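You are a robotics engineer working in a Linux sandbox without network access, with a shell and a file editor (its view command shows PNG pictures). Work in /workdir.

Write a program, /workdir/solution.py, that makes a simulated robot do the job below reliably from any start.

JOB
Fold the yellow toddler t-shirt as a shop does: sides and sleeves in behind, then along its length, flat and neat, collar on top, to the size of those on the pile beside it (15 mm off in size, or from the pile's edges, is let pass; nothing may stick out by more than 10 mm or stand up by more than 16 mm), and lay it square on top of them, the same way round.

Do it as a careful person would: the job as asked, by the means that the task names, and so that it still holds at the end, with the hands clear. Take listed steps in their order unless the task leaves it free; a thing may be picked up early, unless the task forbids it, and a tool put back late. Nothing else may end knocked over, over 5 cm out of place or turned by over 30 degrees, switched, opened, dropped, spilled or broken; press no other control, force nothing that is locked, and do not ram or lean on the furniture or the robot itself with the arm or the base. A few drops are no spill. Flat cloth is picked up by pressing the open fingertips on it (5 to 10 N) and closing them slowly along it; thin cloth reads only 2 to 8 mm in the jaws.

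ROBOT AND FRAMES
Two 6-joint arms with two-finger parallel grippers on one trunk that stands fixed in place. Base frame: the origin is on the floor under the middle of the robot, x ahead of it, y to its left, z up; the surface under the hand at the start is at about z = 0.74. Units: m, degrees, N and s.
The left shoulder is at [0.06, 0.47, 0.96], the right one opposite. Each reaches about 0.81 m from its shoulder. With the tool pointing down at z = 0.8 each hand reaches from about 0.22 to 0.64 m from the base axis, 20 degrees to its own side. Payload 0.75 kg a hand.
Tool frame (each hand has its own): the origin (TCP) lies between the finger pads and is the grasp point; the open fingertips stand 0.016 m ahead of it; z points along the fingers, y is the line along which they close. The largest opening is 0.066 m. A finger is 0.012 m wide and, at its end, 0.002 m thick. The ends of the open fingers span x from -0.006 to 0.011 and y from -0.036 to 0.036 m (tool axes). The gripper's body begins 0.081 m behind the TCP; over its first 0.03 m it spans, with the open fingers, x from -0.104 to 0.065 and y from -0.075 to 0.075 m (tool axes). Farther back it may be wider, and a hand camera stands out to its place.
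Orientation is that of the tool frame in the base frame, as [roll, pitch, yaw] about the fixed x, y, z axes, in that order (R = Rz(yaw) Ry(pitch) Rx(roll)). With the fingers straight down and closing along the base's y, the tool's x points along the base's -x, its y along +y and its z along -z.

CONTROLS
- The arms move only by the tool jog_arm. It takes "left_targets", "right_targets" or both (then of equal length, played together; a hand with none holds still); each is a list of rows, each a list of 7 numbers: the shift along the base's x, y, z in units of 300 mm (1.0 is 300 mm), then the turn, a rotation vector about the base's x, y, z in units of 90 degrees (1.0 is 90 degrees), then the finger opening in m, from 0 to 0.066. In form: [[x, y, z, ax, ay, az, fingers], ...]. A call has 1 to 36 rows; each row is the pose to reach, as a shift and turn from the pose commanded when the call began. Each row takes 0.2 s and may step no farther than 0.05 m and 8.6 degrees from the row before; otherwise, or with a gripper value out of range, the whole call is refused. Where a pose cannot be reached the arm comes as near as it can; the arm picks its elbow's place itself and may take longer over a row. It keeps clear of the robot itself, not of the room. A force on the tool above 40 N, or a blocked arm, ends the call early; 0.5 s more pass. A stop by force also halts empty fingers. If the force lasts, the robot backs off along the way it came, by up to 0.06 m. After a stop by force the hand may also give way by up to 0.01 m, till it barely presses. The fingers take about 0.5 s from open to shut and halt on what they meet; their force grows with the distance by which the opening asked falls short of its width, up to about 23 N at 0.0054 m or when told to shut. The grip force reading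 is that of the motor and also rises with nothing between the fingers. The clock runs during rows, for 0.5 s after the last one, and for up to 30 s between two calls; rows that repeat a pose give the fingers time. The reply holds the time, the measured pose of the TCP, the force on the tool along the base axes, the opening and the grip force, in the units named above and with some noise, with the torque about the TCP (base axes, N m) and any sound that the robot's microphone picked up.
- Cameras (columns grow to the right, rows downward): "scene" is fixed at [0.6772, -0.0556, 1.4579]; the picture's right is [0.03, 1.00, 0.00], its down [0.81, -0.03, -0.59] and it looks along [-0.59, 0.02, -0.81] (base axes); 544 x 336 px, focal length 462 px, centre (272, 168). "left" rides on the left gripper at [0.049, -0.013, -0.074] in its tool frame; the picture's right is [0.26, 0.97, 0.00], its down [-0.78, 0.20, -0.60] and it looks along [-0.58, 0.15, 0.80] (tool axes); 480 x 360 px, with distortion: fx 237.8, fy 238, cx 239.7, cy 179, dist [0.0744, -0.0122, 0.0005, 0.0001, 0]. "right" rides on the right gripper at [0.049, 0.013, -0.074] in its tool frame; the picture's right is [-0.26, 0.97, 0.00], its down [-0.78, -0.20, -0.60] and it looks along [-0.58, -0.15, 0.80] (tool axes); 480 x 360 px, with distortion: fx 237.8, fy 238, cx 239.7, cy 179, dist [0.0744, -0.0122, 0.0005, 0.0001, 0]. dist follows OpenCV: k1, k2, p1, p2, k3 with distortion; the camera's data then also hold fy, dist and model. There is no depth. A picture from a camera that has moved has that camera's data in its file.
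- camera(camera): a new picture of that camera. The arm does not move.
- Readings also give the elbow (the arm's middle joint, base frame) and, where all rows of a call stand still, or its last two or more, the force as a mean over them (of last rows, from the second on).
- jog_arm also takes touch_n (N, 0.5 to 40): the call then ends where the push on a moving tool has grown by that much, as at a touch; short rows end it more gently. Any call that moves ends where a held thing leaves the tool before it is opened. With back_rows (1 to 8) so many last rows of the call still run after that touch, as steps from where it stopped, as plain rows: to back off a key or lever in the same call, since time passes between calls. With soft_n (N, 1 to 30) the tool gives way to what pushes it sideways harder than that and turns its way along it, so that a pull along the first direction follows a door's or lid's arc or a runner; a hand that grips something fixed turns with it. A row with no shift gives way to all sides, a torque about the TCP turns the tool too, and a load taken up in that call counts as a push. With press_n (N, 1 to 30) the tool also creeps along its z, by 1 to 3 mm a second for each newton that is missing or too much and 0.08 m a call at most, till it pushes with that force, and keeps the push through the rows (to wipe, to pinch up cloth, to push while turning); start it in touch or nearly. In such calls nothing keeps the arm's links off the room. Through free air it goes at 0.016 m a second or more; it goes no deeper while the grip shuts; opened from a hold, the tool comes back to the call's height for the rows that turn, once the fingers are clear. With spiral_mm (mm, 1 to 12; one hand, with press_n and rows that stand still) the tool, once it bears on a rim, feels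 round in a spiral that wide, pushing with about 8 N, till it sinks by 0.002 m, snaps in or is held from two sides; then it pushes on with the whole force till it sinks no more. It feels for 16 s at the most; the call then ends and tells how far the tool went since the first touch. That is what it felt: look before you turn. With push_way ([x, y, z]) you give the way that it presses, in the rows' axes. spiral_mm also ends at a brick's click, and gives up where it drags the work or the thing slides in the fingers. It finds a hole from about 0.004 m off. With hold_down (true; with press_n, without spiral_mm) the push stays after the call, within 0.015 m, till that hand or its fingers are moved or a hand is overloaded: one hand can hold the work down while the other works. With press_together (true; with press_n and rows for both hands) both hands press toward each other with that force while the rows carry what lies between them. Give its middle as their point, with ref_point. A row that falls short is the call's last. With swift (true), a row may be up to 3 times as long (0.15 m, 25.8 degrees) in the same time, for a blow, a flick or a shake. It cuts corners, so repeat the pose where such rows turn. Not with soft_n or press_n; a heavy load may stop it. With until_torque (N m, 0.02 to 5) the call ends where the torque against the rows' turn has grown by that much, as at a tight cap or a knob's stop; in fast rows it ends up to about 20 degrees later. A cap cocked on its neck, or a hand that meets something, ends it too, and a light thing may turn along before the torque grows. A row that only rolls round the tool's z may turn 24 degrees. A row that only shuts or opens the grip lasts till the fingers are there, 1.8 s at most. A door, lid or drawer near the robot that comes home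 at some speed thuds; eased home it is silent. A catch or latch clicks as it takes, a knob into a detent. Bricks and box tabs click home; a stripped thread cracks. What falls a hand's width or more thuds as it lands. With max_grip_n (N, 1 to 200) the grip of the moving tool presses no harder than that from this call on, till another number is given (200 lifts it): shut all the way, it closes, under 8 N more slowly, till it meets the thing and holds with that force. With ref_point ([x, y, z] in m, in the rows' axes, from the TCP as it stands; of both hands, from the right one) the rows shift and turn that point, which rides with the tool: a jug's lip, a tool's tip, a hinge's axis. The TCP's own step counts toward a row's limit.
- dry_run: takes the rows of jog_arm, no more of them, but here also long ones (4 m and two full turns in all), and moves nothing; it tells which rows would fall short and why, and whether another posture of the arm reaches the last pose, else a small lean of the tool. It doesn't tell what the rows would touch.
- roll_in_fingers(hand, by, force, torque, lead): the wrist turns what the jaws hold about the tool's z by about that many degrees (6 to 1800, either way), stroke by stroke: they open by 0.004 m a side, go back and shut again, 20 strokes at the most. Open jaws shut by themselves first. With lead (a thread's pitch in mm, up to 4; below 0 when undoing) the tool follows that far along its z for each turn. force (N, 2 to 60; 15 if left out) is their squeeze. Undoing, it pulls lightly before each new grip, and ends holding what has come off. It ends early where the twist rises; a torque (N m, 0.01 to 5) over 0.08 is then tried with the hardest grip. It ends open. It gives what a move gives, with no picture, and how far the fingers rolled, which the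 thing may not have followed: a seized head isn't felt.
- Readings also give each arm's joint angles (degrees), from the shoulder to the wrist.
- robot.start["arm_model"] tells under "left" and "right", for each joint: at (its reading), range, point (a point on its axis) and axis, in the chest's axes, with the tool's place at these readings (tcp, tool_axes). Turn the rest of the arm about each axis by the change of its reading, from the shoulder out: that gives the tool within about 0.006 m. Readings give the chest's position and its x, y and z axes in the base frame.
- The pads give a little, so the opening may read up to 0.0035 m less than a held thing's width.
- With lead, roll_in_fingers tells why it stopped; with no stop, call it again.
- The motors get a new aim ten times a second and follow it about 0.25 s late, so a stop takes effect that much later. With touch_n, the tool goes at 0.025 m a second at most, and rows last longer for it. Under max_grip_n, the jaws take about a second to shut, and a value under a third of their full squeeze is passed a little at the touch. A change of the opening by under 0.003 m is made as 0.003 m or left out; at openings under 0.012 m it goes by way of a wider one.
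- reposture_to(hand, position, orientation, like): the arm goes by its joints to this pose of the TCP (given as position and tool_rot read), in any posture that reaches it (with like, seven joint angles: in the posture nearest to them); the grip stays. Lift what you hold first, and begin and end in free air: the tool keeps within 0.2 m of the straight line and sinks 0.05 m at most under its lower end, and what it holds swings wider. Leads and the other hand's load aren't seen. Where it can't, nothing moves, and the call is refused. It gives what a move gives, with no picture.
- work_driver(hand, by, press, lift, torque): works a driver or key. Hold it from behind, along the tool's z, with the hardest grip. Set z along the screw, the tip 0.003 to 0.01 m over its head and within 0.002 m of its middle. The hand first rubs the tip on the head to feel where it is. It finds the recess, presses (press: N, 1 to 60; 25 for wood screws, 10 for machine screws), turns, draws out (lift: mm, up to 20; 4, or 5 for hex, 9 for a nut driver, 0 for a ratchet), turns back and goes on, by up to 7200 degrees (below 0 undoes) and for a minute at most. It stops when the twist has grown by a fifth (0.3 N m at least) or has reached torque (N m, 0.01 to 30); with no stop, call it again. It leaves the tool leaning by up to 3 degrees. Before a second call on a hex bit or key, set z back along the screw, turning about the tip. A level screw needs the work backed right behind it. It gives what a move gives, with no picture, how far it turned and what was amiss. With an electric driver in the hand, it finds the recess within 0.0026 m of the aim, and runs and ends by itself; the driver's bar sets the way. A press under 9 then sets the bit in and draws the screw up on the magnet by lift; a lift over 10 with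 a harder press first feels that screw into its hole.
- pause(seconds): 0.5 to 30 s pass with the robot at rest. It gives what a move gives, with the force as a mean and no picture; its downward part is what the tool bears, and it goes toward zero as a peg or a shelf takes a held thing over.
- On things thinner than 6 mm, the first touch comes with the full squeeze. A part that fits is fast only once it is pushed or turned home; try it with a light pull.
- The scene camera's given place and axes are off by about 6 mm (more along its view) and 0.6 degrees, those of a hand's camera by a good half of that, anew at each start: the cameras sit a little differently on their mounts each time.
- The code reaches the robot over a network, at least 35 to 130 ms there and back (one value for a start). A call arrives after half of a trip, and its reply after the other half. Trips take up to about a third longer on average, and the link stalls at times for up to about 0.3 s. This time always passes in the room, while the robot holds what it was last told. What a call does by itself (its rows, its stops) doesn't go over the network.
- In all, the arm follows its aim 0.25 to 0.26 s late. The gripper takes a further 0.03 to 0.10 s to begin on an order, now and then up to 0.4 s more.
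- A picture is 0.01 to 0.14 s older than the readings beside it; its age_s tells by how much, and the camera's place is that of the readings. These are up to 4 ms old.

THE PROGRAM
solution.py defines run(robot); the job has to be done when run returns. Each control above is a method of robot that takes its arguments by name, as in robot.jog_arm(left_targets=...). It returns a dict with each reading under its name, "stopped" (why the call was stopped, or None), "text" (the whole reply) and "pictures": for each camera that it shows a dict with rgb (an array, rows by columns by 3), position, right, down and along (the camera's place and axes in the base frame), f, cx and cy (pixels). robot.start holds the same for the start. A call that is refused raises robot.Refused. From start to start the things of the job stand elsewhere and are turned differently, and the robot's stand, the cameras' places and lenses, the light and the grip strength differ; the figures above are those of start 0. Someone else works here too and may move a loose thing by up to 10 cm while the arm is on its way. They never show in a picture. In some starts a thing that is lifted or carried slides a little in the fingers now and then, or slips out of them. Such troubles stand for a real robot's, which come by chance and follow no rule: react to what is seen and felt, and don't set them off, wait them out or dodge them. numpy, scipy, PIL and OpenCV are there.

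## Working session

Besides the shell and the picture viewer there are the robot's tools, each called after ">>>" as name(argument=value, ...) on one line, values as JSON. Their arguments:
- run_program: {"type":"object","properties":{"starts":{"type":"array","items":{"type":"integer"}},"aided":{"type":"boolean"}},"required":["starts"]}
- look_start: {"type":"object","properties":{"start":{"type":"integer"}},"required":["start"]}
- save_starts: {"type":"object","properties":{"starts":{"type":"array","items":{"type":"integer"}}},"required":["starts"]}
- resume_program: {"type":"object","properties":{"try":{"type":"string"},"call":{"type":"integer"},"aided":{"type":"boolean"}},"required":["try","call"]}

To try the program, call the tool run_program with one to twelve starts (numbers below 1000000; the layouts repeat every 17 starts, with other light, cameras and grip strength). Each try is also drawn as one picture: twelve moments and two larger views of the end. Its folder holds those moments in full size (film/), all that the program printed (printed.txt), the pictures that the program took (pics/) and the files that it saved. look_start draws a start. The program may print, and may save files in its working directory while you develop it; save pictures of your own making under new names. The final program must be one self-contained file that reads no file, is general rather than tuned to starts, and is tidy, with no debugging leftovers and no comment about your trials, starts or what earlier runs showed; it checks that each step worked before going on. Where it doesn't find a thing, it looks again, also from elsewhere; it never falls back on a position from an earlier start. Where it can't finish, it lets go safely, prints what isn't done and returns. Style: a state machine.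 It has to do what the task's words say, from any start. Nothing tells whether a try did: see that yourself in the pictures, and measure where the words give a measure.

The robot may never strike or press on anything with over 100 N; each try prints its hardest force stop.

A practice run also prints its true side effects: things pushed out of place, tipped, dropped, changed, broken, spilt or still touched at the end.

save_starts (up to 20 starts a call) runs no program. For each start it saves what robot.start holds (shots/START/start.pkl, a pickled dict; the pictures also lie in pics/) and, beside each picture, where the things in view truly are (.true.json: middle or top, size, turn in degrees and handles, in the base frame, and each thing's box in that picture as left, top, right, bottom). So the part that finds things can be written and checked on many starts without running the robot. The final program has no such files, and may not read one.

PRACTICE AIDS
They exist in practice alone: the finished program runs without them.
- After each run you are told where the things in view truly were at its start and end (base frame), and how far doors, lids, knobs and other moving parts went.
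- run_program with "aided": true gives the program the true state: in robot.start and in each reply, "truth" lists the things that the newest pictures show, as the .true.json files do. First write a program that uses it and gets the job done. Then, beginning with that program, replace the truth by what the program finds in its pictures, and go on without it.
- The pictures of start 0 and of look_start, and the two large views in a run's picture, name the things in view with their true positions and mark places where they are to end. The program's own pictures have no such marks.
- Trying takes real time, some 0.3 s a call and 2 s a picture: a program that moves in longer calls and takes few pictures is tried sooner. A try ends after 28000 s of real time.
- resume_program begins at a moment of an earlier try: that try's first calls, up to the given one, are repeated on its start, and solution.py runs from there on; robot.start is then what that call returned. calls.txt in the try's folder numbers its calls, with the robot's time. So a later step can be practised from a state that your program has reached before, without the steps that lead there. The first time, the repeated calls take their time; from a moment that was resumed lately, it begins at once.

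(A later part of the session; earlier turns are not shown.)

```bash
cd /workdir/dev/final; cat b_vision.py
```

```text
# ---------------------------------------------------------------- pictures

def camera_pose(picture):
    axes = np.array([picture["right"], picture["down"], picture["along"]]).T
    return np.array(picture["position"], float), Rotation.from_matrix(axes).as_matrix()


def patches(mask, least):
    """The mask without its specks."""
    labels, count = ndi.label(ndi.binary_opening(mask))
    keep = np.bincount(labels.ravel(), minlength=count + 1) >= least
    keep[0] = False
    return keep[labels]


def blur(image, sigma):
    return cv2.GaussianBlur(image.astype(np.float32), (0, 0), sigma)


class View:
    """One picture, its colour masks and the pose of its camera."""

    def __init__(self, picture, arm=None, nudge=np.zeros(6)):
        self.arm, self.nudge, self.given = arm, nudge, camera_pose(picture)
        self.K = np.array([[picture["f"], 0, picture["cx"]], [0, picture.get("fy", picture["f"]), picture["cy"]], [0, 0, 1.0]])
        self.dist = np.array(picture.get("dist", np.zeros(5)), float)
        if arm:
            self.q, self.opening = arm.q.copy(), arm.opening
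            tcp, tool, jacobian, _ = arm.forward(arm.q)
            self.chain = np.zeros((6, 12))    # how the camera moves with the arm's calibration
            self.chain[:3, :6] = jacobian[:3] + np.cross(jacobian[3:].T, self.given[0] - tcp).T
            self.chain[3:, :6] = jacobian[3:]
            self.chain[:3, 6:9] = self.chain[3:, 9:] = tool
        self.place()

        rgb = blur(picture["rgb"], 0.7)
        top, low = rgb.max(2), rgb.min(2)
        pale = (low > 0.62 * top) & (top > 0.6 * np.percentile(top, 97))
        white = np.median(rgb[pale], 0) if pale.sum() > 500 else np.full(3, np.percentile(top, 97) * 0.9)
        self.rgb = rgb = rgb / white
        r, g, b = rgb.transpose(2, 0, 1)
        self.yellow = patches((g - b > 0.22 * r) & (1.65 * g - b > 0.78 * r) & (g < r) & (r > 0.45), 200)
        self.blue = patches((b > 1.3 * r) & (b > 1.05 * g) & (b > 0.2), 200)
        self.dark = (rgb.max(2) < 0.55) & ~self.blue & ~self.yellow
        self.table = (rgb.min(2) > 0.5) & (rgb.min(2) > 0.75 * rgb.max(2))
        black = ndi.binary_opening(self.dark & (g < 0.36) & (g < 1.12 * r + 0.02), iterations=3)
        self.hand = ndi.binary_dilation(patches(black, 3000), iterations=2)

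    def place(self):
        """Update the camera's pose from the arm's calibration."""
        c, rot = self.given
        if self.arm:
            tcp0, rot0 = self.arm.forward(self.q)[:2]
            tcp1, rot1 = self.arm.forward(self.q + self.arm.offsets)[:2]
            c = tcp1 + rot1 @ (rot0.T @ (c - tcp0) + self.arm.mount[:3])
            rot = rot1 @ rotation(self.arm.mount[3:]) @ rot0.T @ rot
        self.c, self.rot = c + self.nudge[:3], rotation(self.nudge[3:]) @ rot

    def rays(self, pixels):
        if not len(pixels):
            return np.zeros((0, 3))
        flat = cv2.undistortPointsIter(pixels.reshape(-1, 1, 2).astype(float), self.K, self.dist, None, None, (3, 20, 1e-8))
        return np.c_[flat.reshape(-1, 2), np.ones(len(pixels))]

    def hit(self, rays, z):
        rays = rays @ self.rot.T
        return self.c + rays * ((z - self.c[2]) / np.minimum(rays[:, 2], -1e-3))[:, None]

    def project(self, points):
        """Pixels of points given in the camera's axes."""
        flat = points[..., :2] / np.maximum(points[..., 2:], 1e-3)
        r2 = np.minimum((flat * flat).sum(-1, keepdims=True), 4)
        return flat * (1 + self.dist[0] * r2 + self.dist[1] * r2 * r2) * self.K[[0, 1], [0, 1]] + self.K[:2, 2]

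    def sample(self, image, grid):
        """What an image of this view holds at a grid of points in the room."""
        pixels = self.project((grid - self.c) @ self.rot).astype(np.float32)
        return cv2.remap(image.astype(np.float32), pixels[..., 0], pixels[..., 1], cv2.INTER_LINEAR)

    def yellow_share(self, frame, us, vs):
        """How much of a patch of the table, given by its spans in a frame, shows yellow."""
        return self.sample(self.yellow, frame.grid(np.linspace(*us, 21), np.linspace(*vs, 5), 0.003)).mean()

    def border(self, mask, tone, ground):
        """Rays through the border of a mask where the ground lies beyond it, and rays a pixel farther along it."""
        contours = cv2.findContours(mask.astype(np.uint8), cv2.RETR_EXTERNAL, cv2.CHAIN_APPROX_NONE)[0]
        if not contours:
            return np.zeros((2, 0, 3))
        at = np.concatenate([contour[::2, 0] for contour in contours])
        gy, gx = np.gradient(blur(mask, 2))
        out = -np.c_[gx[at[:, 1], at[:, 0]], gy[at[:, 1], at[:, 0]]]
        out /= np.linalg.norm(out, axis=1)[:, None] + 1e-9
        line = (at[:, None] + np.arange(-4, 5.1, 0.5)[None, :, None] * out[:, None]).astype(np.float32)
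        profile = cv2.remap(tone, line[..., 0], line[..., 1], cv2.INTER_LINEAR)
        inner, outer = profile[:, :3].mean(1)[:, None], profile[:, -3:].mean(1)[:, None]
        shift = 0.5 * np.clip((profile - outer) / np.maximum(inner - outer, 1e-3), 0, 1).sum(1) - 4.25
        good = cv2.remap(ground.astype(np.uint8), line[:, -4:, 0], line[:, -4:, 1], cv2.INTER_NEAREST).all(1)
        good &= (line.min(1) > 1).all(1) & (line.max(1) < np.array(mask.shape[::-1]) - 2).all(1)
        edge, along = (at + shift[:, None] * out)[good], out[good, ::-1] * [-1, 1]
        return np.array([self.rays(edge), self.rays(edge + along)])

    def yellow_border(self, on_pile=False):
        ground = ~(self.hand | self.yellow) if on_pile else self.table
        return self.border(self.yellow, self.rgb[..., 1] - self.rgb[..., 2], ground)

    def blue_border(self):
        r, g, b = self.rgb.transpose(2, 0, 1)
        return self.border(self.blue, b - (r + g) / 2, ~(self.hand | self.yellow | self.blue) & (r < 1.4 * b))

    def edges(self, border, z, radius):
        """Rows of x, y and the outward normal along a border that is rounded about the height z."""
        points, ahead = self.hit(border[0], z), self.hit(border[1], z)
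        normal = (ahead - points)[:, 1::-1] * [-1, 1]
        normal /= np.linalg.norm(normal, axis=1)[:, None] + 1e-12
        slant = ((points - self.c)[:, :2] * normal).sum(1) / (self.c[2] - z)
        rows = np.c_[points[:, :2] - normal * radius * (np.hypot(1, slant) - 1)[:, None], normal]
        return rows[np.linalg.norm(points - self.c, axis=1) < 3 * (self.c[2] - z)]

    def fingertips(self):
        """Pairs of a fingertip's corner and the ray on which it shows, both in the tool frame."""
        found, (c, rot) = [], self.arm.camera
        for side in (-1, 1):
            corner = np.array([0.0076, side * (self.opening / 2 + 0.0011), 0.0181])
            at, behind = self.project((np.array([corner, corner + [0, side * 0.002, -0.004]]) - c) @ rot)
            origin = at.astype(int) - [38, 48]
            patch = self.rgb[origin[1]:origin[1] + 76, origin[0]:origin[0] + 76].max(2)
            dark = patch < 0.55 * np.percentile(patch, 70)
            blobs, count = ndi.label(ndi.binary_opening(dark))
            if count == 1 and 0.02 < dark.mean() < 0.45:
                pixels = np.argwhere(dark & ndi.binary_dilation(blobs > 0, iterations=3))[:, ::-1]
                ahead = pixels @ unit(at - behind)
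                end = origin + pixels[ahead > ahead.max() - 1.5].mean(0)
                found.append((corner, unit(rot @ self.rays(end[None])[0])))
        return found

    def seams(self, grid):
        """How much darker than its surroundings the yellow cloth is at these points."""
        cloth = cv2.erode(self.yellow.astype(np.float32), np.ones((3, 3)))
        red = self.rgb[..., 0] * cloth
        around = blur(red, 4) / (blur(cloth, 4) + 1e-6)
        return self.sample(np.clip(cloth - red / (around + 1e-6), -0.06, 0.06), grid)


def yellow_edges(views, cloth):
    return np.concatenate([view.edges(view.yellow_border(), TABLE + cloth.height, cloth.radius) for view in views])


def blue_edges(views, top):
    return np.concatenate([view.edges(view.blue_border(), top - 0.009, 0.008) for view in views])


def near(edges, point, radius):
    return edges[np.linalg.norm(edges[:, :2] - point[:2], axis=1) < radius]


def largest_patch(views, colour, z):
    """Middle and area of the largest patch of a colour, seen as lying at the height z."""
    grid = level_grid(np.arange(0.0, 1.0, 0.005), np.arange(-0.9, 0.9, 0.005), z)
    votes = sum(view.sample(np.where(getattr(view, colour), 1.0, np.where(view.dark, 0.0, -0.9)), grid)
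                * (np.linalg.norm(grid - view.c, axis=-1) < 2.5 * (view.c[2] - z)) for view in views)
    labels, count = ndi.label(votes > 0)
    if not count:
        return np.zeros(2), 0.0
    patch = labels == 1 + np.bincount(labels.ravel())[1:].argmax()
    return grid[patch].mean(0)[:2], patch.sum() * 0.005 ** 2


def relief(views, frame):
    """Heights over a frame, from where the views' textures agree. Returns u, v and the height as grids."""
    steps = np.arange(-0.12, 0.12, 0.004 / 3)
    ground, textures = frame.grid(steps, steps, 0.0), []
    for view in views:
        tone = np.log(view.rgb.mean(2) + 0.04)
        detail = blur(tone, 0.6) - blur(tone, 3)
        textures.append((view, detail / np.sqrt(blur(detail ** 2, 3) + 1e-5), ~ndi.binary_dilation(view.hand, iterations=4)))
    heights, scores = np.arange(-0.009, 0.066, 0.0015), []
    for z in heights:
        free = np.array([view.sample(mask, ground + z * UP) > 0.99 for view, _, mask in textures])
        tones = np.array([view.sample(detail, ground + z * UP) for view, detail, _ in textures]) * free
        pairs = free.sum(0) * (free.sum(0) - 1)
        scores.append(blur(tones.sum(0) ** 2 - (tones ** 2).sum(0), 4) / (blur(pairs, 4) + 1))
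    scores = ndi.gaussian_filter1d(np.array(scores), 1, axis=0)
    return *np.meshgrid(steps, steps, indexing="ij"), np.where(scores.max(0) > 0.15, heights[scores.argmax(0)], np.nan)


def find_collar(views, frame, z):
    """Where the neck's seams show near the frame's far end: how clearly, and the neck's u and v."""
    cell, half = 0.001, 75
    us, vs = np.arange(-0.06, 0.2, cell), np.arange(-0.14, 0.14, cell)
    grid = frame.grid(us, vs, z)
    dark = sum(view.seams(grid) for view in views) / np.maximum(sum(view.sample(~view.hand, grid) for view in views), 1)
    front, back = np.linspace(-0.055, 0.055, 50), np.linspace(-0.036, 0.036, 20)
    seams = [np.c_[-0.059 + 11.5 * front ** 2 + 500 * front ** 4, front], np.c_[-0.016 + 2.5 * back ** 2, back]]
    found = []
    for turn in range(-15, 16, 3):
        stamp = np.zeros((2 * half + 1,) * 2, np.float32)
        lines = [np.round((seam @ plane(math.radians(turn)).T / cell + half)[:, ::-1] * 8).astype(np.int32) for seam in seams]
        cv2.polylines(stamp, lines, False, 1, 1, shift=3)
        _, score, _, (j, i) = cv2.minMaxLoc(cv2.matchTemplate(dark, blur(stamp / stamp.sum(), 1.5), cv2.TM_CCORR))
        found.append((score, us[i + half], vs[j + half]))
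    return max(found)


def extents(views, pile, half):
    """How far the shirt on the pile reaches from the pile's middle: to either side (v > 0 first) in its
    fold's half and its collar's half, and with its fold on either side. Unseen edges count as flush."""
    edges = near(np.concatenate([view.edges(view.yellow_border(True), pile.o[2] + 0.012, 0.009) for view in views]), pile.o, 0.18)
    (u, v), (out_u, out_v) = (pile.local(edges) - [0, 0.002]).T, (edges[:, 2:] @ pile.axes[:2, :2]).T

    def edge(where, values, share, flush):
        return np.quantile(values[where], share) if where.sum() > 3 else flush

    sides = np.array([[edge((sign * out_v > 0.7) & (sign * v > 0.05) & (abs(u - middle) < 0.03), sign * v, 0.5, half[1])
                       for middle in (-0.05, 0.05)] for sign in (1, -1)])
    # The print runs over the middle of the fold, so only its corners are yellow.
    fold = [edge((out_u < -0.7) & (u < -0.05) & (sign * v > side - 0.03), -u, 0.8, half[0]) for sign, side in zip((1, -1), sides[:, 0])]
    return sides, np.array(fold)


# ---------------------------------------------------------------- outlines

# Half outline of a flat toddler t-shirt: along it from the hem, and across from its middle.
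PATTERN = np.array([[0, 0], [0, 150.3], [233, 150.4], [217, 188], [298.5, 239.4], [311, 225.7], [350, 155.4], [389.4, 61.8],
                    [400.5, 50.3], [389.3, 27.7], [385.7, 0]]) / 1000
LENGTH, NECK, HEM_CORNER, CUFF = PATTERN[8, 0], PATTERN[10, 0], PATTERN[1, 1], PATTERN[4, 1]
# Half outlines, in shares of length and width, of a folded shirt: on the pile, and face down as it is made.
FOLDED = np.array([[-0.5, 0], [-0.487, 0.29], [-0.455, 0.445], [-0.395, 0.48], [0.335, 0.5], [0.4, 0.43], [0.447, 0.315],
                   [0.5, 0.265], [0.47, 0.15], [0.46, 0]])
PACKED = np.array([[-0.5, 0], [-0.5, 0.44], [-0.46, 0.5], [0.41, 0.5], [0.43, 0.45], [0.45, 0.33], [0.5, 0.28],
                   [0.455, 0.15], [0.44, 0]])
FOLDED_SIZE = (0.195, 0.176)    # roughly; the pile is measured


def joined(left, right):
    return np.vstack([left, right[-2:0:-1] * [1, -1]])


def half_outline(hem=None, top=None):
    """One side of the shirt: flat, or folded in along a line at these distances from the middle."""
    if hem is None:
        return PATTERN
    shoulder = np.interp(top, PATTERN[7:5:-1, 1], PATTERN[7:5:-1, 0])
    return np.vstack([[[0, 0], [0, hem], [shoulder, top]], PATTERN[7:]])


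def strip_outline(left_hem, left_top, right_hem, right_top, short):
    """The shirt with both sides in, less a length at its lower end."""
    polygon = joined(half_outline(left_hem, left_top), half_outline(right_hem, right_top))
    polygon[polygon[:, 0] == 0, 0] = short
    return polygon


def pack_outline(length, width):
    return joined(PACKED, PACKED) * [length, width]


def pile_outline(length, width):
    return joined(FOLDED, FOLDED) * [length, width]


def off_outline(points, polygon):
    """Signed distance of points from a polygon (outside > 0) and the outward normals there."""
    sides = np.roll(polygon, -1, 0) - polygon
    gaps = points[:, None] - polygon
    gaps = gaps - np.clip((gaps * sides).sum(-1) / (sides * sides).sum(-1), 0, 1)[..., None] * sides
    lengths = np.linalg.norm(gaps, axis=-1)
    point, side = np.arange(len(points)), lengths.argmin(1)
    normal = (sides[:, ::-1] * [-1, 1] / np.linalg.norm(sides, axis=1)[:, None])[side]
    return lengths[point, side] * np.sign((gaps[point, side] * normal).sum(1)), normal


def match(edges, polygon, pose):
    """How far each edge point lies outside the polygon at that pose, and whether it faces the same way."""
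    turn = plane(pose[2])
    miss, normal = off_outline((edges[:, :2] - pose[:2]) @ turn, polygon)
    return miss, (normal * (edges[:, 2:] @ turn)).sum(1) > 0.7


def fit_outline(edges, shape, guess, slack, search=0.0):
    """Fit x, y, yaw (radians) and the sizes of shape(*sizes) to edge points, after a search of shifts
    up to the given one. Returns them with the edge points that agree."""
    guess, slack = np.array(guess, float), np.array(slack, float)
    fit = guess.copy()
    if len(edges) < 10:
        return fit, edges[:0]
    if search:
        few = edges[::1 + len(edges) // 80]
        steps = np.arange(-round(search / 0.008), round(search / 0.008) + 1) * 0.008
        shifts = np.stack(np.meshgrid(steps, steps, [0], [0]), -1).reshape(-1, 4)
        miss, same = match((few - shifts[:, None]).reshape(-1, 4), shape(*fit[3:]), fit)
        score = (same * np.exp(-(miss / 0.007) ** 2)).reshape(len(shifts), -1).mean(1)
        fit[:2] += shifts[np.argmax(score - 0.05 * (shifts ** 2).sum(1) / search ** 2), :2]
    for width in (0.015, 0.012, 0.008, 0.006, 0.004, 0.004, 0.003):
        miss, same = match(edges, shape(*fit[3:]), fit)
        changes = [match(edges, shape(*other[3:]), other)[0] - miss for other in fit + 1e-5 * np.eye(len(fit))]
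        slopes = np.clip(np.array(changes).T / 1e-5, -2, 2)
        weight = same * (1 + (miss / width) ** 2) ** -2 / (0.004 ** 2 + width ** 2)
        fit -= np.linalg.solve(slopes.T @ (slopes * weight[:, None]) + np.diag(slack ** -2),
                               slopes.T @ (miss * weight) + (fit - guess) / slack ** 2)
    miss, same = match(edges, shape(*fit[3:]), fit)
    return fit, edges[same & (abs(miss) < 0.004)]


def fit_pile(edges, middle):
    """Fit a folded shirt that may be turned any way."""
    edges = near(edges, middle, 0.18)
    yaw = np.angle(((edges[:, 2] + 1j * edges[:, 3]) ** 4).sum()) / 4
    fits = [fit_outline(edges, pile_outline, [*middle, yaw + k * math.pi / 2, *FOLDED_SIZE], [0.05, 0.05, 0.2, 0.01, 0.01])
            for k in (0, 1, -1, 2)]
    scores = [np.exp(-(match(good, pile_outline(*fit[3:]), fit)[0] / 0.002) ** 2).sum() for fit, good in fits]
    LOG(f"    turns {np.round(scores)}")  # DEV
    return fits[np.argmax(scores)]


def rough_pose(views, polygon, yaws):
    """The pose (x, y, yaw in radians) at which a shirt's outline best covers the yellow, and how well it does."""
    cell, half, middle = 0.01, 32, np.array([LENGTH / 2, 0])
    xs, ys = np.arange(-0.1, 1.1, cell), np.arange(-0.8, 0.8, cell)
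    votes = sum(view.sample(np.where(view.yellow, 1.0, np.where(view.dark, 0.0, -1.0)), level_grid(xs, ys, TABLE)) for view in views)
    votes, found = np.clip(votes, -1.5, 1.5).astype(np.float32), []
    for yaw in np.radians(yaws):
        stamp, shape = np.zeros((2 * half + 1,) * 2, np.float32), (polygon - middle) @ plane(yaw).T
        cv2.fillPoly(stamp, [np.round((shape[:, ::-1] / cell + half) * 8).astype(np.int32)], 1, shift=3)
        _, score, _, (j, i) = cv2.minMaxLoc(cv2.matchTemplate(votes, stamp / stamp.sum(), cv2.TM_CCORR))
        found.append((score, [*([xs[i + half], ys[j + half]] - plane(yaw) @ middle), yaw]))
    score, pose = max(found)
    return pose, score


ARM_SPREAD = np.r_[np.radians([1.0, 0.6, 0.6, 3.0, 1.5, 2.0]), [0.003] * 3, np.radians([0.3] * 3)]
HAND_SPREAD = np.r_[[0.001] * 3, np.radians([0.15] * 3)]
SCENE_SPREAD = np.r_[[0.008] * 3, np.radians([0.7] * 3)]


def calibrate(sightings, arms):
    """Fit the flat shirt's pose in each sighting (views and a rough pose) together with the errors of the arms'
    joints and of the cameras. Returns the last pose and the share of its border points that agree."""
    polygon, poses = joined(PATTERN, PATTERN), np.array([pose for _, pose in sightings], float)
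    views = [(k, view, view.yellow_border()[0, ::2]) for k, (group, _) in enumerate(sightings) for view in group]
    tips = [(view.arm, *tip) for _, view, _ in views if view.arm and view.opening > 0.02 for tip in view.fingertips()]
    first_arm, first_view = poses.size, poses.size + 12 * len(arms)
    spread = np.concatenate([np.ones(first_arm)] + [ARM_SPREAD] * len(arms)
                            + [HAND_SPREAD if view.arm else SCENE_SPREAD for _, view, _ in views])
    for width in (0.03, 0.03, 0.02, 0.015, 0.01, 0.007, 0.005, 0.003, 0.002, 0.002, 0.002, 0.002):
        now = np.concatenate([np.zeros(first_arm)] + [np.r_[arm.offsets, arm.mount] for arm in arms]
                             + [view.nudge for _, view, _ in views])
        normal_matrix, pull, last_misses = np.diag(spread ** -2), -now / spread ** 2, []
        for n, (k, view, rays) in enumerate(views):
            view.place()
            points, turn = view.hit(rays, TABLE + 0.003), plane(poses[k, 2])
            lever, sight = points[:, :2] - poses[k, :2], points - view.c
            miss, out = off_outline(lever @ turn, polygon)
            out = out @ turn.T
            shift = np.c_[out, -(out * sight[:, :2]).sum(1) / sight[:, 2]]
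            twist = np.c_[shift, np.cross(sight, shift)]
            slopes = np.zeros((len(points), len(spread)))
            slopes[:, 3 * k:3 * k + 3] = np.c_[-out, out[:, 0] * lever[:, 1] - out[:, 1] * lever[:, 0]]
            slopes[:, first_view + 6 * n:][:, :6] = twist
            if view.arm:
                slopes[:, first_arm + 12 * arms.index(view.arm):][:, :12] = twist @ view.chain
            noise = 0.0015 + np.linalg.norm(sight, axis=1) * np.linalg.norm(shift, axis=1) / view.K[0, 0]
            weight = (noise ** 2 + width ** 2) ** -1 * (1 + (miss / (1.5 * width)) ** 2) ** -2
            normal_matrix += slopes.T @ (slopes * weight[:, None])
            pull -= slopes.T @ (miss * weight)
            if k == len(poses) - 1:
                last_misses += abs(miss[abs(miss) < 0.1]).tolist()
        for arm, corner, ray in tips:
            ray, sight = rotation(arm.mount[3:]) @ ray, corner - arm.camera[0] - arm.mount[:3]
            across = np.eye(3) - np.outer(ray, ray)
            miss, slopes = across @ sight, np.c_[across, np.cross(np.eye(3), sight).T]
            weight = 0.001 ** -2 * (1 + miss @ miss / (0.7 * width) ** 2) ** -2
            k = first_arm + 12 * arms.index(arm) + 6
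            normal_matrix[k:k + 6, k:k + 6] += weight * slopes.T @ slopes
            pull[k:k + 6] += weight * slopes.T @ miss
        step = np.linalg.solve(normal_matrix, pull)
        poses += step[:first_arm].reshape(-1, 3)
        for arm, change in zip(arms, step[first_arm:first_view].reshape(-1, 12)):
            arm.offsets, arm.mount = arm.offsets + change[:6], arm.mount + change[6:]
        for (_, view, _), change in zip(views, step[first_view:].reshape(-1, 6)):
            view.nudge = view.nudge + change
    return poses[-1], sum(miss < 0.004 for miss in last_misses) / max(len(last_misses), 1)
```

```bash
cd /workdir/dev/final; sed -n 276,484p c_job.py
```

```text
    def refit_pile(self, views, slack):
        """Place the pile from close by. Returns the size that it shows, or None if it isn't where it was."""
        fit, good = fit_outline(blue_edges(views, self.pile_top), pile_outline, [*self.pile.pose, *(self.size - ROUNDING)],
                                [0.05, 0.05, 0.1, slack, slack], 0.024)
        if len(good) < 150:
            return None
        self.pile = Frame.fitted(fit, self.pile.side, self.pile_top)
        dev_pile(self, "near", fit, good)  # DEV
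        return fit[3:]

    def pack_edges(self, edges, frame):
        """Leave out the middle of the pack's fold, where its print shows."""
        u, v = frame.local(edges).T
        return edges[(u > -0.05) | (abs(v) > 0.06)]

    def find_pack(self, views, guess):
        """Place the folded shirt near a guess. False if it isn't there."""
        edges = self.pack_edges(near(yellow_edges(views, PACK), guess.o, 0.2), guess)
        fit, good = fit_outline(edges, pack_outline, [*guess.pose, *self.pack_size], [0.03, 0.03, 0.2, 0.012, 0.012], 0.032)
        self.pack = Frame.fitted(fit, self.pile.side)
        dev_pack(self, guess, fit, good, edges)  # DEV
        if len(good) < max(80, 0.5 * len(edges)):
            return False
        self.pack_size = fit[3:]
        return True

    def survey(self):
        pictures = self.hands.robot.start["pictures"]
        views = self.find_shirt([self.hands.scene] + [View(pictures[arm.name], arm) for arm in self.arms], FIRST_TOUR)
        if largest_patch(views, "blue", self.pile_top)[0][1] > 0:
            self.carrier = self.arms[0]
        return self.measure_pile

    def measure_pile(self):
        """The pile's height, in whole shirts, and the size to fold to."""
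        self.attempt("measure the pile", 3)
        self.find_pile([self.carrier, self.hands.other(self.carrier)])
        views = self.hands.look_over(self.carrier, self.pile, [(0.025, -0.05), (0.025, 0.03), (0.025, 0.11)], self.pile_top)
        u, v, heights = relief(views, Frame(self.pile.o, self.pile.yaw, z=TABLE + SHIRT_THICKNESS))
        heights = heights[(abs(u) < 0.06) & (abs(v) < 0.06) & np.isfinite(heights)]
        if len(heights) < 1000:
            return self.measure_pile
        self.pile_top = TABLE + SHIRT_THICKNESS * (1 + round((np.median(heights) + 0.002) / SHIRT_THICKNESS))
        LOG(f"    HEIGHT {mm(np.median(heights) + SHIRT_THICKNESS)} {len(heights)}")  # DEV
        size = self.refit_pile(views, 0.01)
        if size is None:
            return self.measure_pile
        self.size = size + ROUNDING
        self.hands.go({arm: Pose(np.array([0.45, 0.2 * arm.side, 0.95]), attitude(0)) for arm in self.arms})
        return self.stage

    def locate(self):
        self.attempt("keep track of the shirt", 12)
        self.find_shirt([], SHORT_TOUR)
        return self.stage

    # ------------------------------------------------------------ folding

    def stage(self):
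        """Draw the shirt smooth to where both arms reach it all, pulling at the end that leads."""
        shirt, drags = self.shirt, self.tries["draw the shirt into reach"]
        ahead = shirt.o[0] - STAGE.o[0]
        off = max(abs(ahead) / 0.008, abs(shirt.at(0.3, 0)[1]) / 0.016, abs(shirt.yaw) / 4.5)
        if off < 1 + drags // 2 and (self.smooth or drags > 3):
            return self.fold_length if all(self.folds.values()) else self.fold_hem
        self.attempt("draw the shirt into reach", 8)
        if ahead > 0.015 or ahead > -0.012 and (abs(shirt.o[1]) > 0.04 or not self.smooth):
            u, half, splay, goal = 0.04, 0.115, 0, STAGE.moved(-0.032, 0)
        else:
            u, half, splay, goal = 0.30, 0.135, 45, STAGE.moved(0, 0.3 * math.sin(math.radians(0.1 * shirt.yaw)), -0.1 * shirt.yaw)

        def fingers(frame, z, push=0.0):
            if any(self.folds.values()):
                return self.hands.pair(frame, u, 0.064, z + 0.004, push=push)
            tips = {arm: frame.at(u, arm.side * half, z) for arm in self.arms}
            return {arm: Pose(tip, arm.within_reach(tip, attitude(frame.yaw - arm.side * splay)), 0.0, push) for arm, tip in tips.items()}

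        self.hands.hover(fingers(shirt, 0.03))
        self.hands.go(fingers(shirt, 0.004), fingers(shirt, 0.004, 2), fingers(goal, 0.004, 2), fingers(goal, 0.004, 2),
                      fingers(goal, 0.004), fingers(goal, 0.012), fingers(goal, 0.04), step=0.012, turn=7)
        return self.locate

    def open_side(self):
        """The arm whose side is to be folded next, and the shirt's frame with v toward that side."""
        arm = next(arm for arm in self.arms if not self.folds[arm])
        return arm, self.shirt.facing(arm.side)

    def take_side(self, arm, side, part, at, width, outline, search):
        """Pinch a part of one side while the other hand keeps away. Returns the nip, or None."""
        first = self.attempt(f"fold the {arm.name} {part} in", 4) == 1
        other = self.hands.other(arm)
        aside = Pose(np.array([0.33, 0.24 * other.side, 1.0]), attitude(0, -5))
        if np.linalg.norm(other.goal.tip - aside.tip) > 0.02:
            self.hands.go({other: aside})
        nips = {arm: Nip.plan(arm, at, side.V, width, attitude(side.yaw))}
        nips, recognised = self.hands.aim(nips, FLAT, None if self.stray else outline, search)
        self.stray = None
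        held = (recognised or not first) and self.hands.take_hold(nips, FLAT)
        return held[arm] if held else None

    def fold_hem(self):
        """Lay the hem's corner over, past its place and back, so that the fold lies close."""
        arm, side = self.open_side()
        u, corner = self.stray or (0.0, HEM_CORNER)
        v = corner - HEM_GATHER
        nip = self.take_side(arm, side, "hem", side.at(u + 0.017, v), HEM_GATHER + 0.016, side.place(self.outline()), 0.024)
        if not nip:
            return self.check_side if arm in self.begun else self.locate
        self.begun.add(arm)
        end = nip.at + 0.003 * side.U - (2 * v - self.size[1] - HEM_SLACK) * side.V
        carried = self.hands.swing(arm, end - 0.02 * side.V + 0.018 * UP, attitude(side.yaw), 12)
        if carried:
            self.hands.go({arm: Pose(end + 0.010 * UP, attitude(side.yaw), 0.0)}, rows=2)
        self.hands.let_go([arm], -0.035 * side.V, 0.018)
        return self.fold_sleeve if carried and not self.tries[f"fold the {arm.name} sleeve in"] else self.check_side

    def fold_sleeve(self):
        """Lay the sleeve over. The fold of the hem has drawn it a little toward the hem."""
        arm, side = self.open_side()
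        second, drawn = any(self.folds.values()), 0.025
        u, cuff = self.stray or (0.267, CUFF)
        v, outline = cuff - SLEEVE_GATHER, side.moved(-drawn, 0).place(self.outline())
        if not self.take_side(arm, side, "sleeve", side.at(u, v), SLEEVE_GATHER + 0.013, outline, 0.04):
            return self.check_side
        end = side.at(min(u + drawn, 0.3), self.size[1] + SLEEVE_SLACK[second] - v, 0.028 if second else 0.02)
        self.hands.swing(arm, end, attitude(side.yaw), 18)
        self.hands.let_go([arm], -0.025 * side.V + 0.004 * UP, 0.02)
        return self.check_side

    def check_side(self):
        """Find the fold line, and go back to whatever still lies outside it."""
        arm, _ = self.open_side()
        views = self.hands.look({arm: Pose(np.array([0.54, 0.03 * arm.side, 0.98]), attitude(0))})
        views += self.hands.look({arm: Pose(np.array([0.35, 0.15 * arm.side, 1.0]), attitude(0, -8))})
        views.append(self.hands.see(self.hands.other(arm)))
        edges, half, before = yellow_edges(views, FLAT._replace(height=0.004, radius=0.003)), self.size[1] / 2, self.shirt
        for search in (0.024, 0.104):
            fit, good = fit_outline(edges, lambda *fold: self.outline({arm: fold}), [*before.pose, half, half],
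                                    [0.03, 0.03, 0.1, 0.015, 0.015], search)
            found = len(good) > max(100, 0.4 * len(edges))
            if found:
                self.shirt = Frame.fitted(fit)
                break
        u, v = self.shirt.facing(arm.side).local(edges).T
        out = np.flatnonzero((v > half + 0.025) & (v < CUFF + 0.03) & (u > -0.03) & (u < LENGTH))
        dev_fit(self, f"side {arm.name} folds {mm(fit[3:])} {len(good)}/{len(edges)} out {len(out)} {mm(np.sort(v)[-5:])}")  # DEV
        if len(out) < 10:
            self.folds[arm] = tuple(fit[3:])
            if not found or np.linalg.norm(self.shirt.o - before.o) > 0.03:
                return self.locate
            return self.fold_length if all(self.folds.values()) else self.fold_hem
        hem = out[u[out] < 0.06]
        if len(hem) >= 10:
            corner = hem[np.argsort(v[hem])[-3]]
            self.stray = (max(u[corner] - 0.01, 0), v[corner]) if v[corner] < HEM_CORNER - 0.015 else None
            return self.fold_hem
        corner = out[np.argsort(v[out])[-3]]
        self.stray = (u[corner], v[corner]) if v[corner] < CUFF - 0.05 else None
        return self.fold_sleeve

    def fold_length(self):
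        """Take the hem with both hands, draw the shirt back by it and lay it over the collar."""
        self.undone = STEPS[1:]
        first, hands = self.attempt("fold the shirt along its length", 4) == 1, self.hands
        edges = yellow_edges(hands.look(hands.pair(self.shirt, 0.17, 0.11, 0.21, OPEN)), STRIP)
        end = self.shirt.local(edges[edges[:, 2:] @ self.shirt.U[:2] < -0.8])[:, 0]
        guess = [*self.shirt.pose, *self.folds[self.arms[0]], *self.folds[self.arms[1]], np.median(end) if len(end) > 20 else 0.0]
        fit, good = fit_outline(edges, strip_outline, guess, [0.03, 0.03, 0.1, 0.015, 0.015, 0.015, 0.015, 0.005], 0.024)
        if len(good) < 150:
            return self.locate
        strip, outline, grip = Frame.fitted(fit), strip_outline(*fit[3:]), fit[7] + STRIP_GATHER
        self.shirt = strip
        dev_fit(self, f"strip folds {mm(fit[3:])} {len(good)}/{len(edges)} end {mm(guess[-1])}")  # DEV
        poses = hands.pair(strip, 0, 0, 0)
        nips = {arm: Nip.plan(arm, strip.at(grip, arm.side * (edge - 0.022)), -strip.U, STRIP_GATHER + 0.014, poses[arm].rot, 6)
                for arm, edge in zip(self.arms, fit[[3, 5]])}
        nips, recognised = hands.aim(nips, STRIP, strip.place(outline), 0.016)
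        nips = (recognised or not first) and hands.take_hold(nips, STRIP)
        if not nips:
            return self.locate

        left, right = (nips[arm].at for arm in self.arms)
        hem, half, back = Frame((left + right) / 2, strip.yaw), (left - right) @ strip.V / 2, 0.045
        way = [(0, 0.03), (-back / 2, 0.08), (-back, 0.125), (0.01 - back, 0.16), (0.08 - back, 0.172), (0.16 - back, 0.155)]
        carried = hands.go(*[hands.pair(hem, u, half, z) for u, z in way], step=0.028, learn=0.5)
        if not carried or min(arm.opening for arm in self.arms) < LEAST_HELD:
            hands.go(hands.pair(hem, 0, half, min(self.arms[0].goal.tip[2] - TABLE, 0.1)), hands.pair(hem, -0.01, half, 0.025), step=0.028)
            hands.let_go(self.arms, -0.01 * hem.U, 0.024)
            return self.locate

        neck = strip.moved(NECK - 0.045 - back, 0)
        edges = near(yellow_edges([hands.see(arm) for arm in self.arms], STRIP), neck.o, 0.14)
        collar, good = fit_outline(edges, lambda: outline - [NECK, 0], neck.pose, [0.03, 0.02, 0.05], 0.04)
        self.shirt = Frame.fitted(collar).moved(-NECK, 0)
        dev_fit(self, f"collar {mm(collar[:2] - neck.o[:2])} {len(good)}/{len(edges)}")  # DEV
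        self.shirt = self.shirt.moved(0, (fit[4] - fit[6]) / 2).facing(self.pile.side)
        reach = min(2 * (LENGTH - self.size[0]) - FOLD_SLACK, NECK)
        end = self.shirt.moved(reach - grip, -0.9 * SHEAR, -math.degrees(SHEAR / 0.19))
        hands.go(hands.pair(end, -0.055, half, 0.125), hands.pair(end, -0.02, half, 0.08), hands.pair(end, 0, half, 0.04),
                 step=0.022, hold=1, learn=0.8)
        hands.let_go(self.arms, 0.025 * end.U + 0.004 * UP, 0.024)
        return self.check_pack

    def check_pack(self):
        views = [view for u in (0.29, 0.335) for view in self.hands.look(self.hands.pair(self.shirt, u, 0.10, 0.17, OPEN))]
        if not self.find_pack(views, self.shirt.moved(LENGTH - self.size[0] / 2, 0)):
            return self.seek_pack
        self.undone = STEPS[2:]
        return self.seek_pile
```

```bash
cd /workdir/dev; cat land.py; cat feat.py; cat reg.py; cat res2.py; cat top.py; cat show.py
```

```text
import glob,re,sys,numpy as np
rows=[]
for b in sys.argv[1:]:
  for d in sorted(glob.glob(f'/workdir/runs/{b}_*')):
    t=open(d+'/log.txt').read(); n=int(d.split('start')[1])
    if '== turn_over' not in t or n==1898: continue
    i=t.index('== turn_over'); pre,post=t[:i],t[i:]
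    T=re.findall(r'TRUE top (\d+) c (\[.*?\]) box (\[\[.*?\]\]) neck (\[.*?\]) own (\[\[.*?\]\]) pile \[(.*?)\] (\S+) mine (\[.*?\])',post)
    P=np.array(T[0][5].split(),float); a=np.radians(float(T[0][6])); V=np.array([-np.sin(a),np.cos(a)])
    S=re.findall(r'SLID (\[.*?\]) (\S+) top (\d+) c (\[.*?\]) box (\[\[.*?\]\]) neck (\[.*?\]) own (\[\[.*?\]\])',pre)[-1]
    tips=[np.array(eval(x)) for x in re.findall(r'r tip=(\[.*?\])',post[:post.index('== inspect')])]
    pin=re.findall(r'r tip=(\[.*?\]).*? o=(\S+) g=(\S+).*\n +PINCH',pre)[-1]
    fin=re.findall(r'o=(\S+) g=(\S+)',post)[1]
    box0=np.array(eval(S[4])); edge=np.sort(box0[:,1])[-2:].mean()+190
    f=lambda k,j:np.array(eval(T[k][j]))
    tv=lambda p:1000*(p[:2]-P)@V
    S2=re.search(r'RESULT seen.*?sides (\[\[.*?\]\])',post); sd=np.array(eval(S2[1]))
    r=dict(n=n,L=n%17,o=float(pin[1])*1000,g=float(pin[2]),o2=float(fin[0])*1000,slid=eval(S[0])[1],c0=eval(S[3])[1],edge=edge,pinv=tv(np.array(eval(pin[0]))),mine=eval(T[0][7])[1],tipheld=tv(tips[1]),tipend=tv(tips[-3]),
      hc=f(0,1)[1],hl=np.sort(f(0,2)[:,1])[-2:].mean(),c=f(1,1)[1],left=np.sort(f(1,2)[:,1])[-2:].mean(),right=np.sort(f(1,2)[:,1])[:2].mean(),hem=f(1,4)[:2,1].mean(),neck=f(1,3)[1],seenl=sd[0].mean(),seenr=-sd[1].mean())
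    rows.append(r)
K=list(rows[0]); print(' '.join(f'{k:>6}' for k in K))
for r in sorted(rows,key=lambda r:r['c']): print(' '.join(f'{r[k]:6.1f}' if k in('o','o2') else f'{r[k]:6.0f}' for k in K))
A=np.array([[r[k] for k in K] for r in rows],float); print(' '.join(f'{x:6.0f}' for x in A.mean(0))); print(' '.join(f'{x:6.1f}' for x in A.std(0)))
print(' '.join(f'{np.corrcoef(A[:,j],A[:,K.index("c")])[0,1]:6.2f}' for j in range(len(K))))
import pickle; pickle.dump(rows,open('/tmp/land.pkl','wb'))
from v import *
Frame=M['Frame']
rows=pickle.load(open('/tmp/land.pkl','rb')); ims=[]
for r in sorted(rows,key=lambda r:r['c']):
    d=glob.glob(f"/workdir/runs/0[12]*_start{r['n']}")[-1]; R=load(d); t=open(d+'/log.txt').read(); i=t.index('== turn_over')
    held=[x for x in R['rec'] if x['tag']=='turn_over' and x['cam']=='right'][0]; k=[j for j,x in enumerate(R['rec']) if x is held][0]
    hov=[x for x in R['rec'][:k] if x['tag'].startswith('take_pack') and x['cam']=='right'][-1]
    c=[j for j,x in enumerate(R['rec'][:k]) if x['tag']=='check_slide'][-1]
    T=pile(R,R['rec'][:c+1]); m=re.findall(r'PILE near size (\[.*?\]) \d+ err (\[.*?\]) (\S+)',t[:i])[-1]
    P=T.moved(*(np.array(eval(m[1]))/1000),float(m[2]))
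    S=re.findall(r'SLID (\[.*?\]) (\S+)',t[:i])[-1]; size=np.array(eval(re.findall(r'PACK .*? size (\[.*?\])',t[:i])[-1]))/1000
    # pack as the program had it
    vs=[view(R,x) for x in R['rec'][c-3:c-1]]; e=M['near'](M['yellow_edges'](vs,M['PACK']),P.at(0,.19),.2); u,v=P.local(e).T; out=e[:,2:]@P.V[:2]
    far=np.median(v[(out>.8)&(abs(u)<.06)&(v>.24)]); nearv=np.median(v[(out<-.8)&(abs(u)<.06)&(v<.14)])
    h=view(R,hov); e=h.edges(h.yellow_border(),.74+.008,.006); u,v=P.local(e).T; out=e[:,2:]@P.V[:2]; s=(out>.7)&(abs(u)<.07)&(v>.24)&(v<.32)
    r['hov']=1000*(np.median(v[s])-far) if s.sum()>3 else np.nan; r['nh']=s.sum(); r['w']=1000*(far-nearv); r['far']=1000*far; r['near']=1000*nearv
    w=view(R,held); e=M['blue_edges']([w],.78); u,v=P.local(e).T; out=e[:,2:]@P.V[:2]; s=(out<-.8)&(abs(u)<.07)&(abs(v+.086)<.03)
    r['pe']=1000*(np.median(v[s])+eval(m[0])[1]/2000) if s.sum()>5 else np.nan
    e=w.edges(w.yellow_border(True),.78+.015,.008); u,v=P.local(e).T; out=e[:,2:]@P.V[:2]; s=(out>.7)&(u>-.03)&(u<.07)&(v>.05)&(v<.25)
    r['trail']=1000*np.median(v[s]) if s.sum()>5 else np.nan
    pe=re.findall(r"PINCH \[\('right', \S+ (\[.*?\])",t[:i])[-1]; r['perr']=np.array(eval(pe))@P.V
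    r['cam']=P.local(w.c)*1000
    print(r['n'],f"c {r['c']:3.0f} left {r['left']:4.0f} mine {r['mine']:2d} pe {r['pe']:5.1f} hov {r['hov']:5.1f} ({r['nh']}) far {r['far']:.0f} true {r['edge']:.0f} w {r['w']:.0f} pinv {r['pinv']-r['mine']-r['far']:.0f} perr {r['perr']:.0f} o {r['o']:.1f} {r['o2']:.1f} trail {r['trail']:.0f} hl {r['hl']:.0f}")
pickle.dump(rows,open('/tmp/feat.pkl','wb'))
import pickle,numpy as np,itertools
rows=pickle.load(open('/tmp/feat.pkl','rb'))
for r in rows:
    r['tip']=r['tipend']-r['mine']; r['pin']=r['pinv']-r['mine']-r['far']; r['pe']=np.nan_to_num(r['pe']); r['mid']=(r['left']+r['right'])/2; r['seen']=(r['seenl']+r['seenr'])/2
    r['om']=(r['o']+r['o2'])/2
K=['o','o2','g','tip','pin','far','mine','pe','perr','slid']
for y in ('c','left','right'):
  Y=np.array([r[y] for r in rows]); print(y,Y.mean().round(1),Y.std().round(1))
  for n in (1,2,3,4):
    best=[]
    for S in itertools.combinations(K,n):
        X=np.array([[r[k] for k in S] for r in rows],float); X=np.c_[X-X.mean(0),np.ones(len(X))]
        b=np.linalg.lstsq(X,Y,rcond=None)[0]; H=X@np.linalg.pinv(X); loo=((Y-X@b)/(1-np.diag(H)))
        best.append((loo.std().round(1),S,b[:-1].round(2).tolist()))
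    for x in sorted(best)[:2]: print('   ',x)
    print('    no mine',sorted(x for x in best if 'mine' not in x[1])[0])
import glob,re,sys
b=sys.argv[1]
ds=sorted(glob.glob(f'/workdir/runs/{b}_*'),key=lambda d:int(d.split('start')[1])) if len(sys.argv)<3 else [f'/workdir/runs/{b}_start{s}' for s in sys.argv[2].split(',')]
for d in ds:
    t=open(d+'/log.txt').read(); n=int(d.split('start')[1])
    print('#',n,'L',n%17,t.split('\n')[0], re.findall(r'HOVER.*',t), re.findall(r'LIFTED (.*?) u ',t), re.findall(r'PILE near size.*?err (\[.*?\] \S+)',t)[-1:], 'pinches',t.count('PINCH'))
    seg=t[t.index('== turn_over'):] if '== turn_over' in t else ''
    P0=None
    for m in re.finditer(r'RESULT (\w+)(.*)\n.*?top (\S+) c (\[.*?\]) box (\[\[.*?\]\]) neck (\[.*?\]).*?pile \[(.*?)\] (\S+) mine (\[.*?\])|DRAG want (.*?) got .*?\] (\[.*?\]) F|== (pat)\n',seg):
        g=m.groups()
        if g[9]: print('      drag',g[9],g[10]); continue
        if g[11]: print('      pat'); continue
        box=eval(g[4]); P=[float(x) for x in g[6].split()]; P0=P0 or P
        s=re.search(r'sides (\[\[.*?\]\]) fold (\[.*?\]) shift (\[.*?\]) turn (\S+) bump (\d+)',g[1])
        if g[0]=='held': continue
        print(f"   {g[0][:4]} top {g[2]} neck {eval(g[5])[:2]} u {min(b[0] for b in box)} v {max(b[1] for b in box)} {min(b[1] for b in box)} pile {[round(1000*(a-b)) for a,b in zip(P,P0)]} mine {g[8]}", ('| '+' '.join(s.groups()).replace(', ',',')) if s else g[1])
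"""top.py BATCH STARTS cols round... : top views of inspect rounds (0,1,.. or -1) in the true pile frame; h0 = heights"""
from v import *
b,st,cols=sys.argv[1:4]; ims=[]; ppm=int(os.environ.get('PPM',1050))
for d in dirs(b,st):
    R=load(d); xs=[x for x in R['rec'] if x['tag'].endswith('inspect')]; F=pile(R)
    for k in sys.argv[4:]:
        hm=k[0]=='h'; k=int(k.lstrip('h')); groups=[xs[i:i+5] for i in range(0,len(xs),5)]
        if not groups or k>=len(groups): ims.append(np.zeros((int(.28*ppm),int(.28*ppm),3),np.uint8)); continue
        V=[view(R,x) for x in groups[k]]; F=pile(R,groups[k])
        if hm:
            u,v,H=M['relief'](V,F); im=cv2.applyColorMap((np.clip(np.nan_to_num(H)/0.05,0,1)*255).astype(np.uint8),cv2.COLORMAP_JET); im[np.isnan(H)]=0
            im=cv2.resize(np.pad(im[::-1,::-1],((15,15),(15,15),(0,0))),(int(.28*ppm),)*2)
        else: im=ortho(V,F,-.14,.14,-.14,.14,0.014,ppm)
        cv2.rectangle(im,(int(.05*ppm),int(.0405*ppm)),(int(.23*ppm),int(.2395*ppm)),(255,255,255) if hm else (255,0,0),1)
        ims.append(label(im,d.split('start')[1]+f' {k}'))
mont(ims,int(cols),ims[0].shape[0])
"""show.py BATCH STARTS cols height tag:cam[:k] ..."""
from v import *
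b,st,cols,h=sys.argv[1:5]; ims=[]
for d in dirs(b,st):
    R=load(d)
    if len(sys.argv)==5: print(d,[(x['tag'],x['cam'][0]) for x in R['rec']]); continue
    for spec in sys.argv[5:]:
        t,c,*k=spec.split(':')
        try: i=sel(R,t,c)[int(k[0]) if k else 0]['pic']['rgb'][...,::-1]
        except IndexError: i=np.zeros((360,480,3),np.uint8)
        ims.append(label(cv2.resize(i[::-1,::-1] if c!='s' else i,(480,360)).copy(),d.split('start')[1]+' '+spec))
if ims: mont(ims,int(cols),int(h))
```

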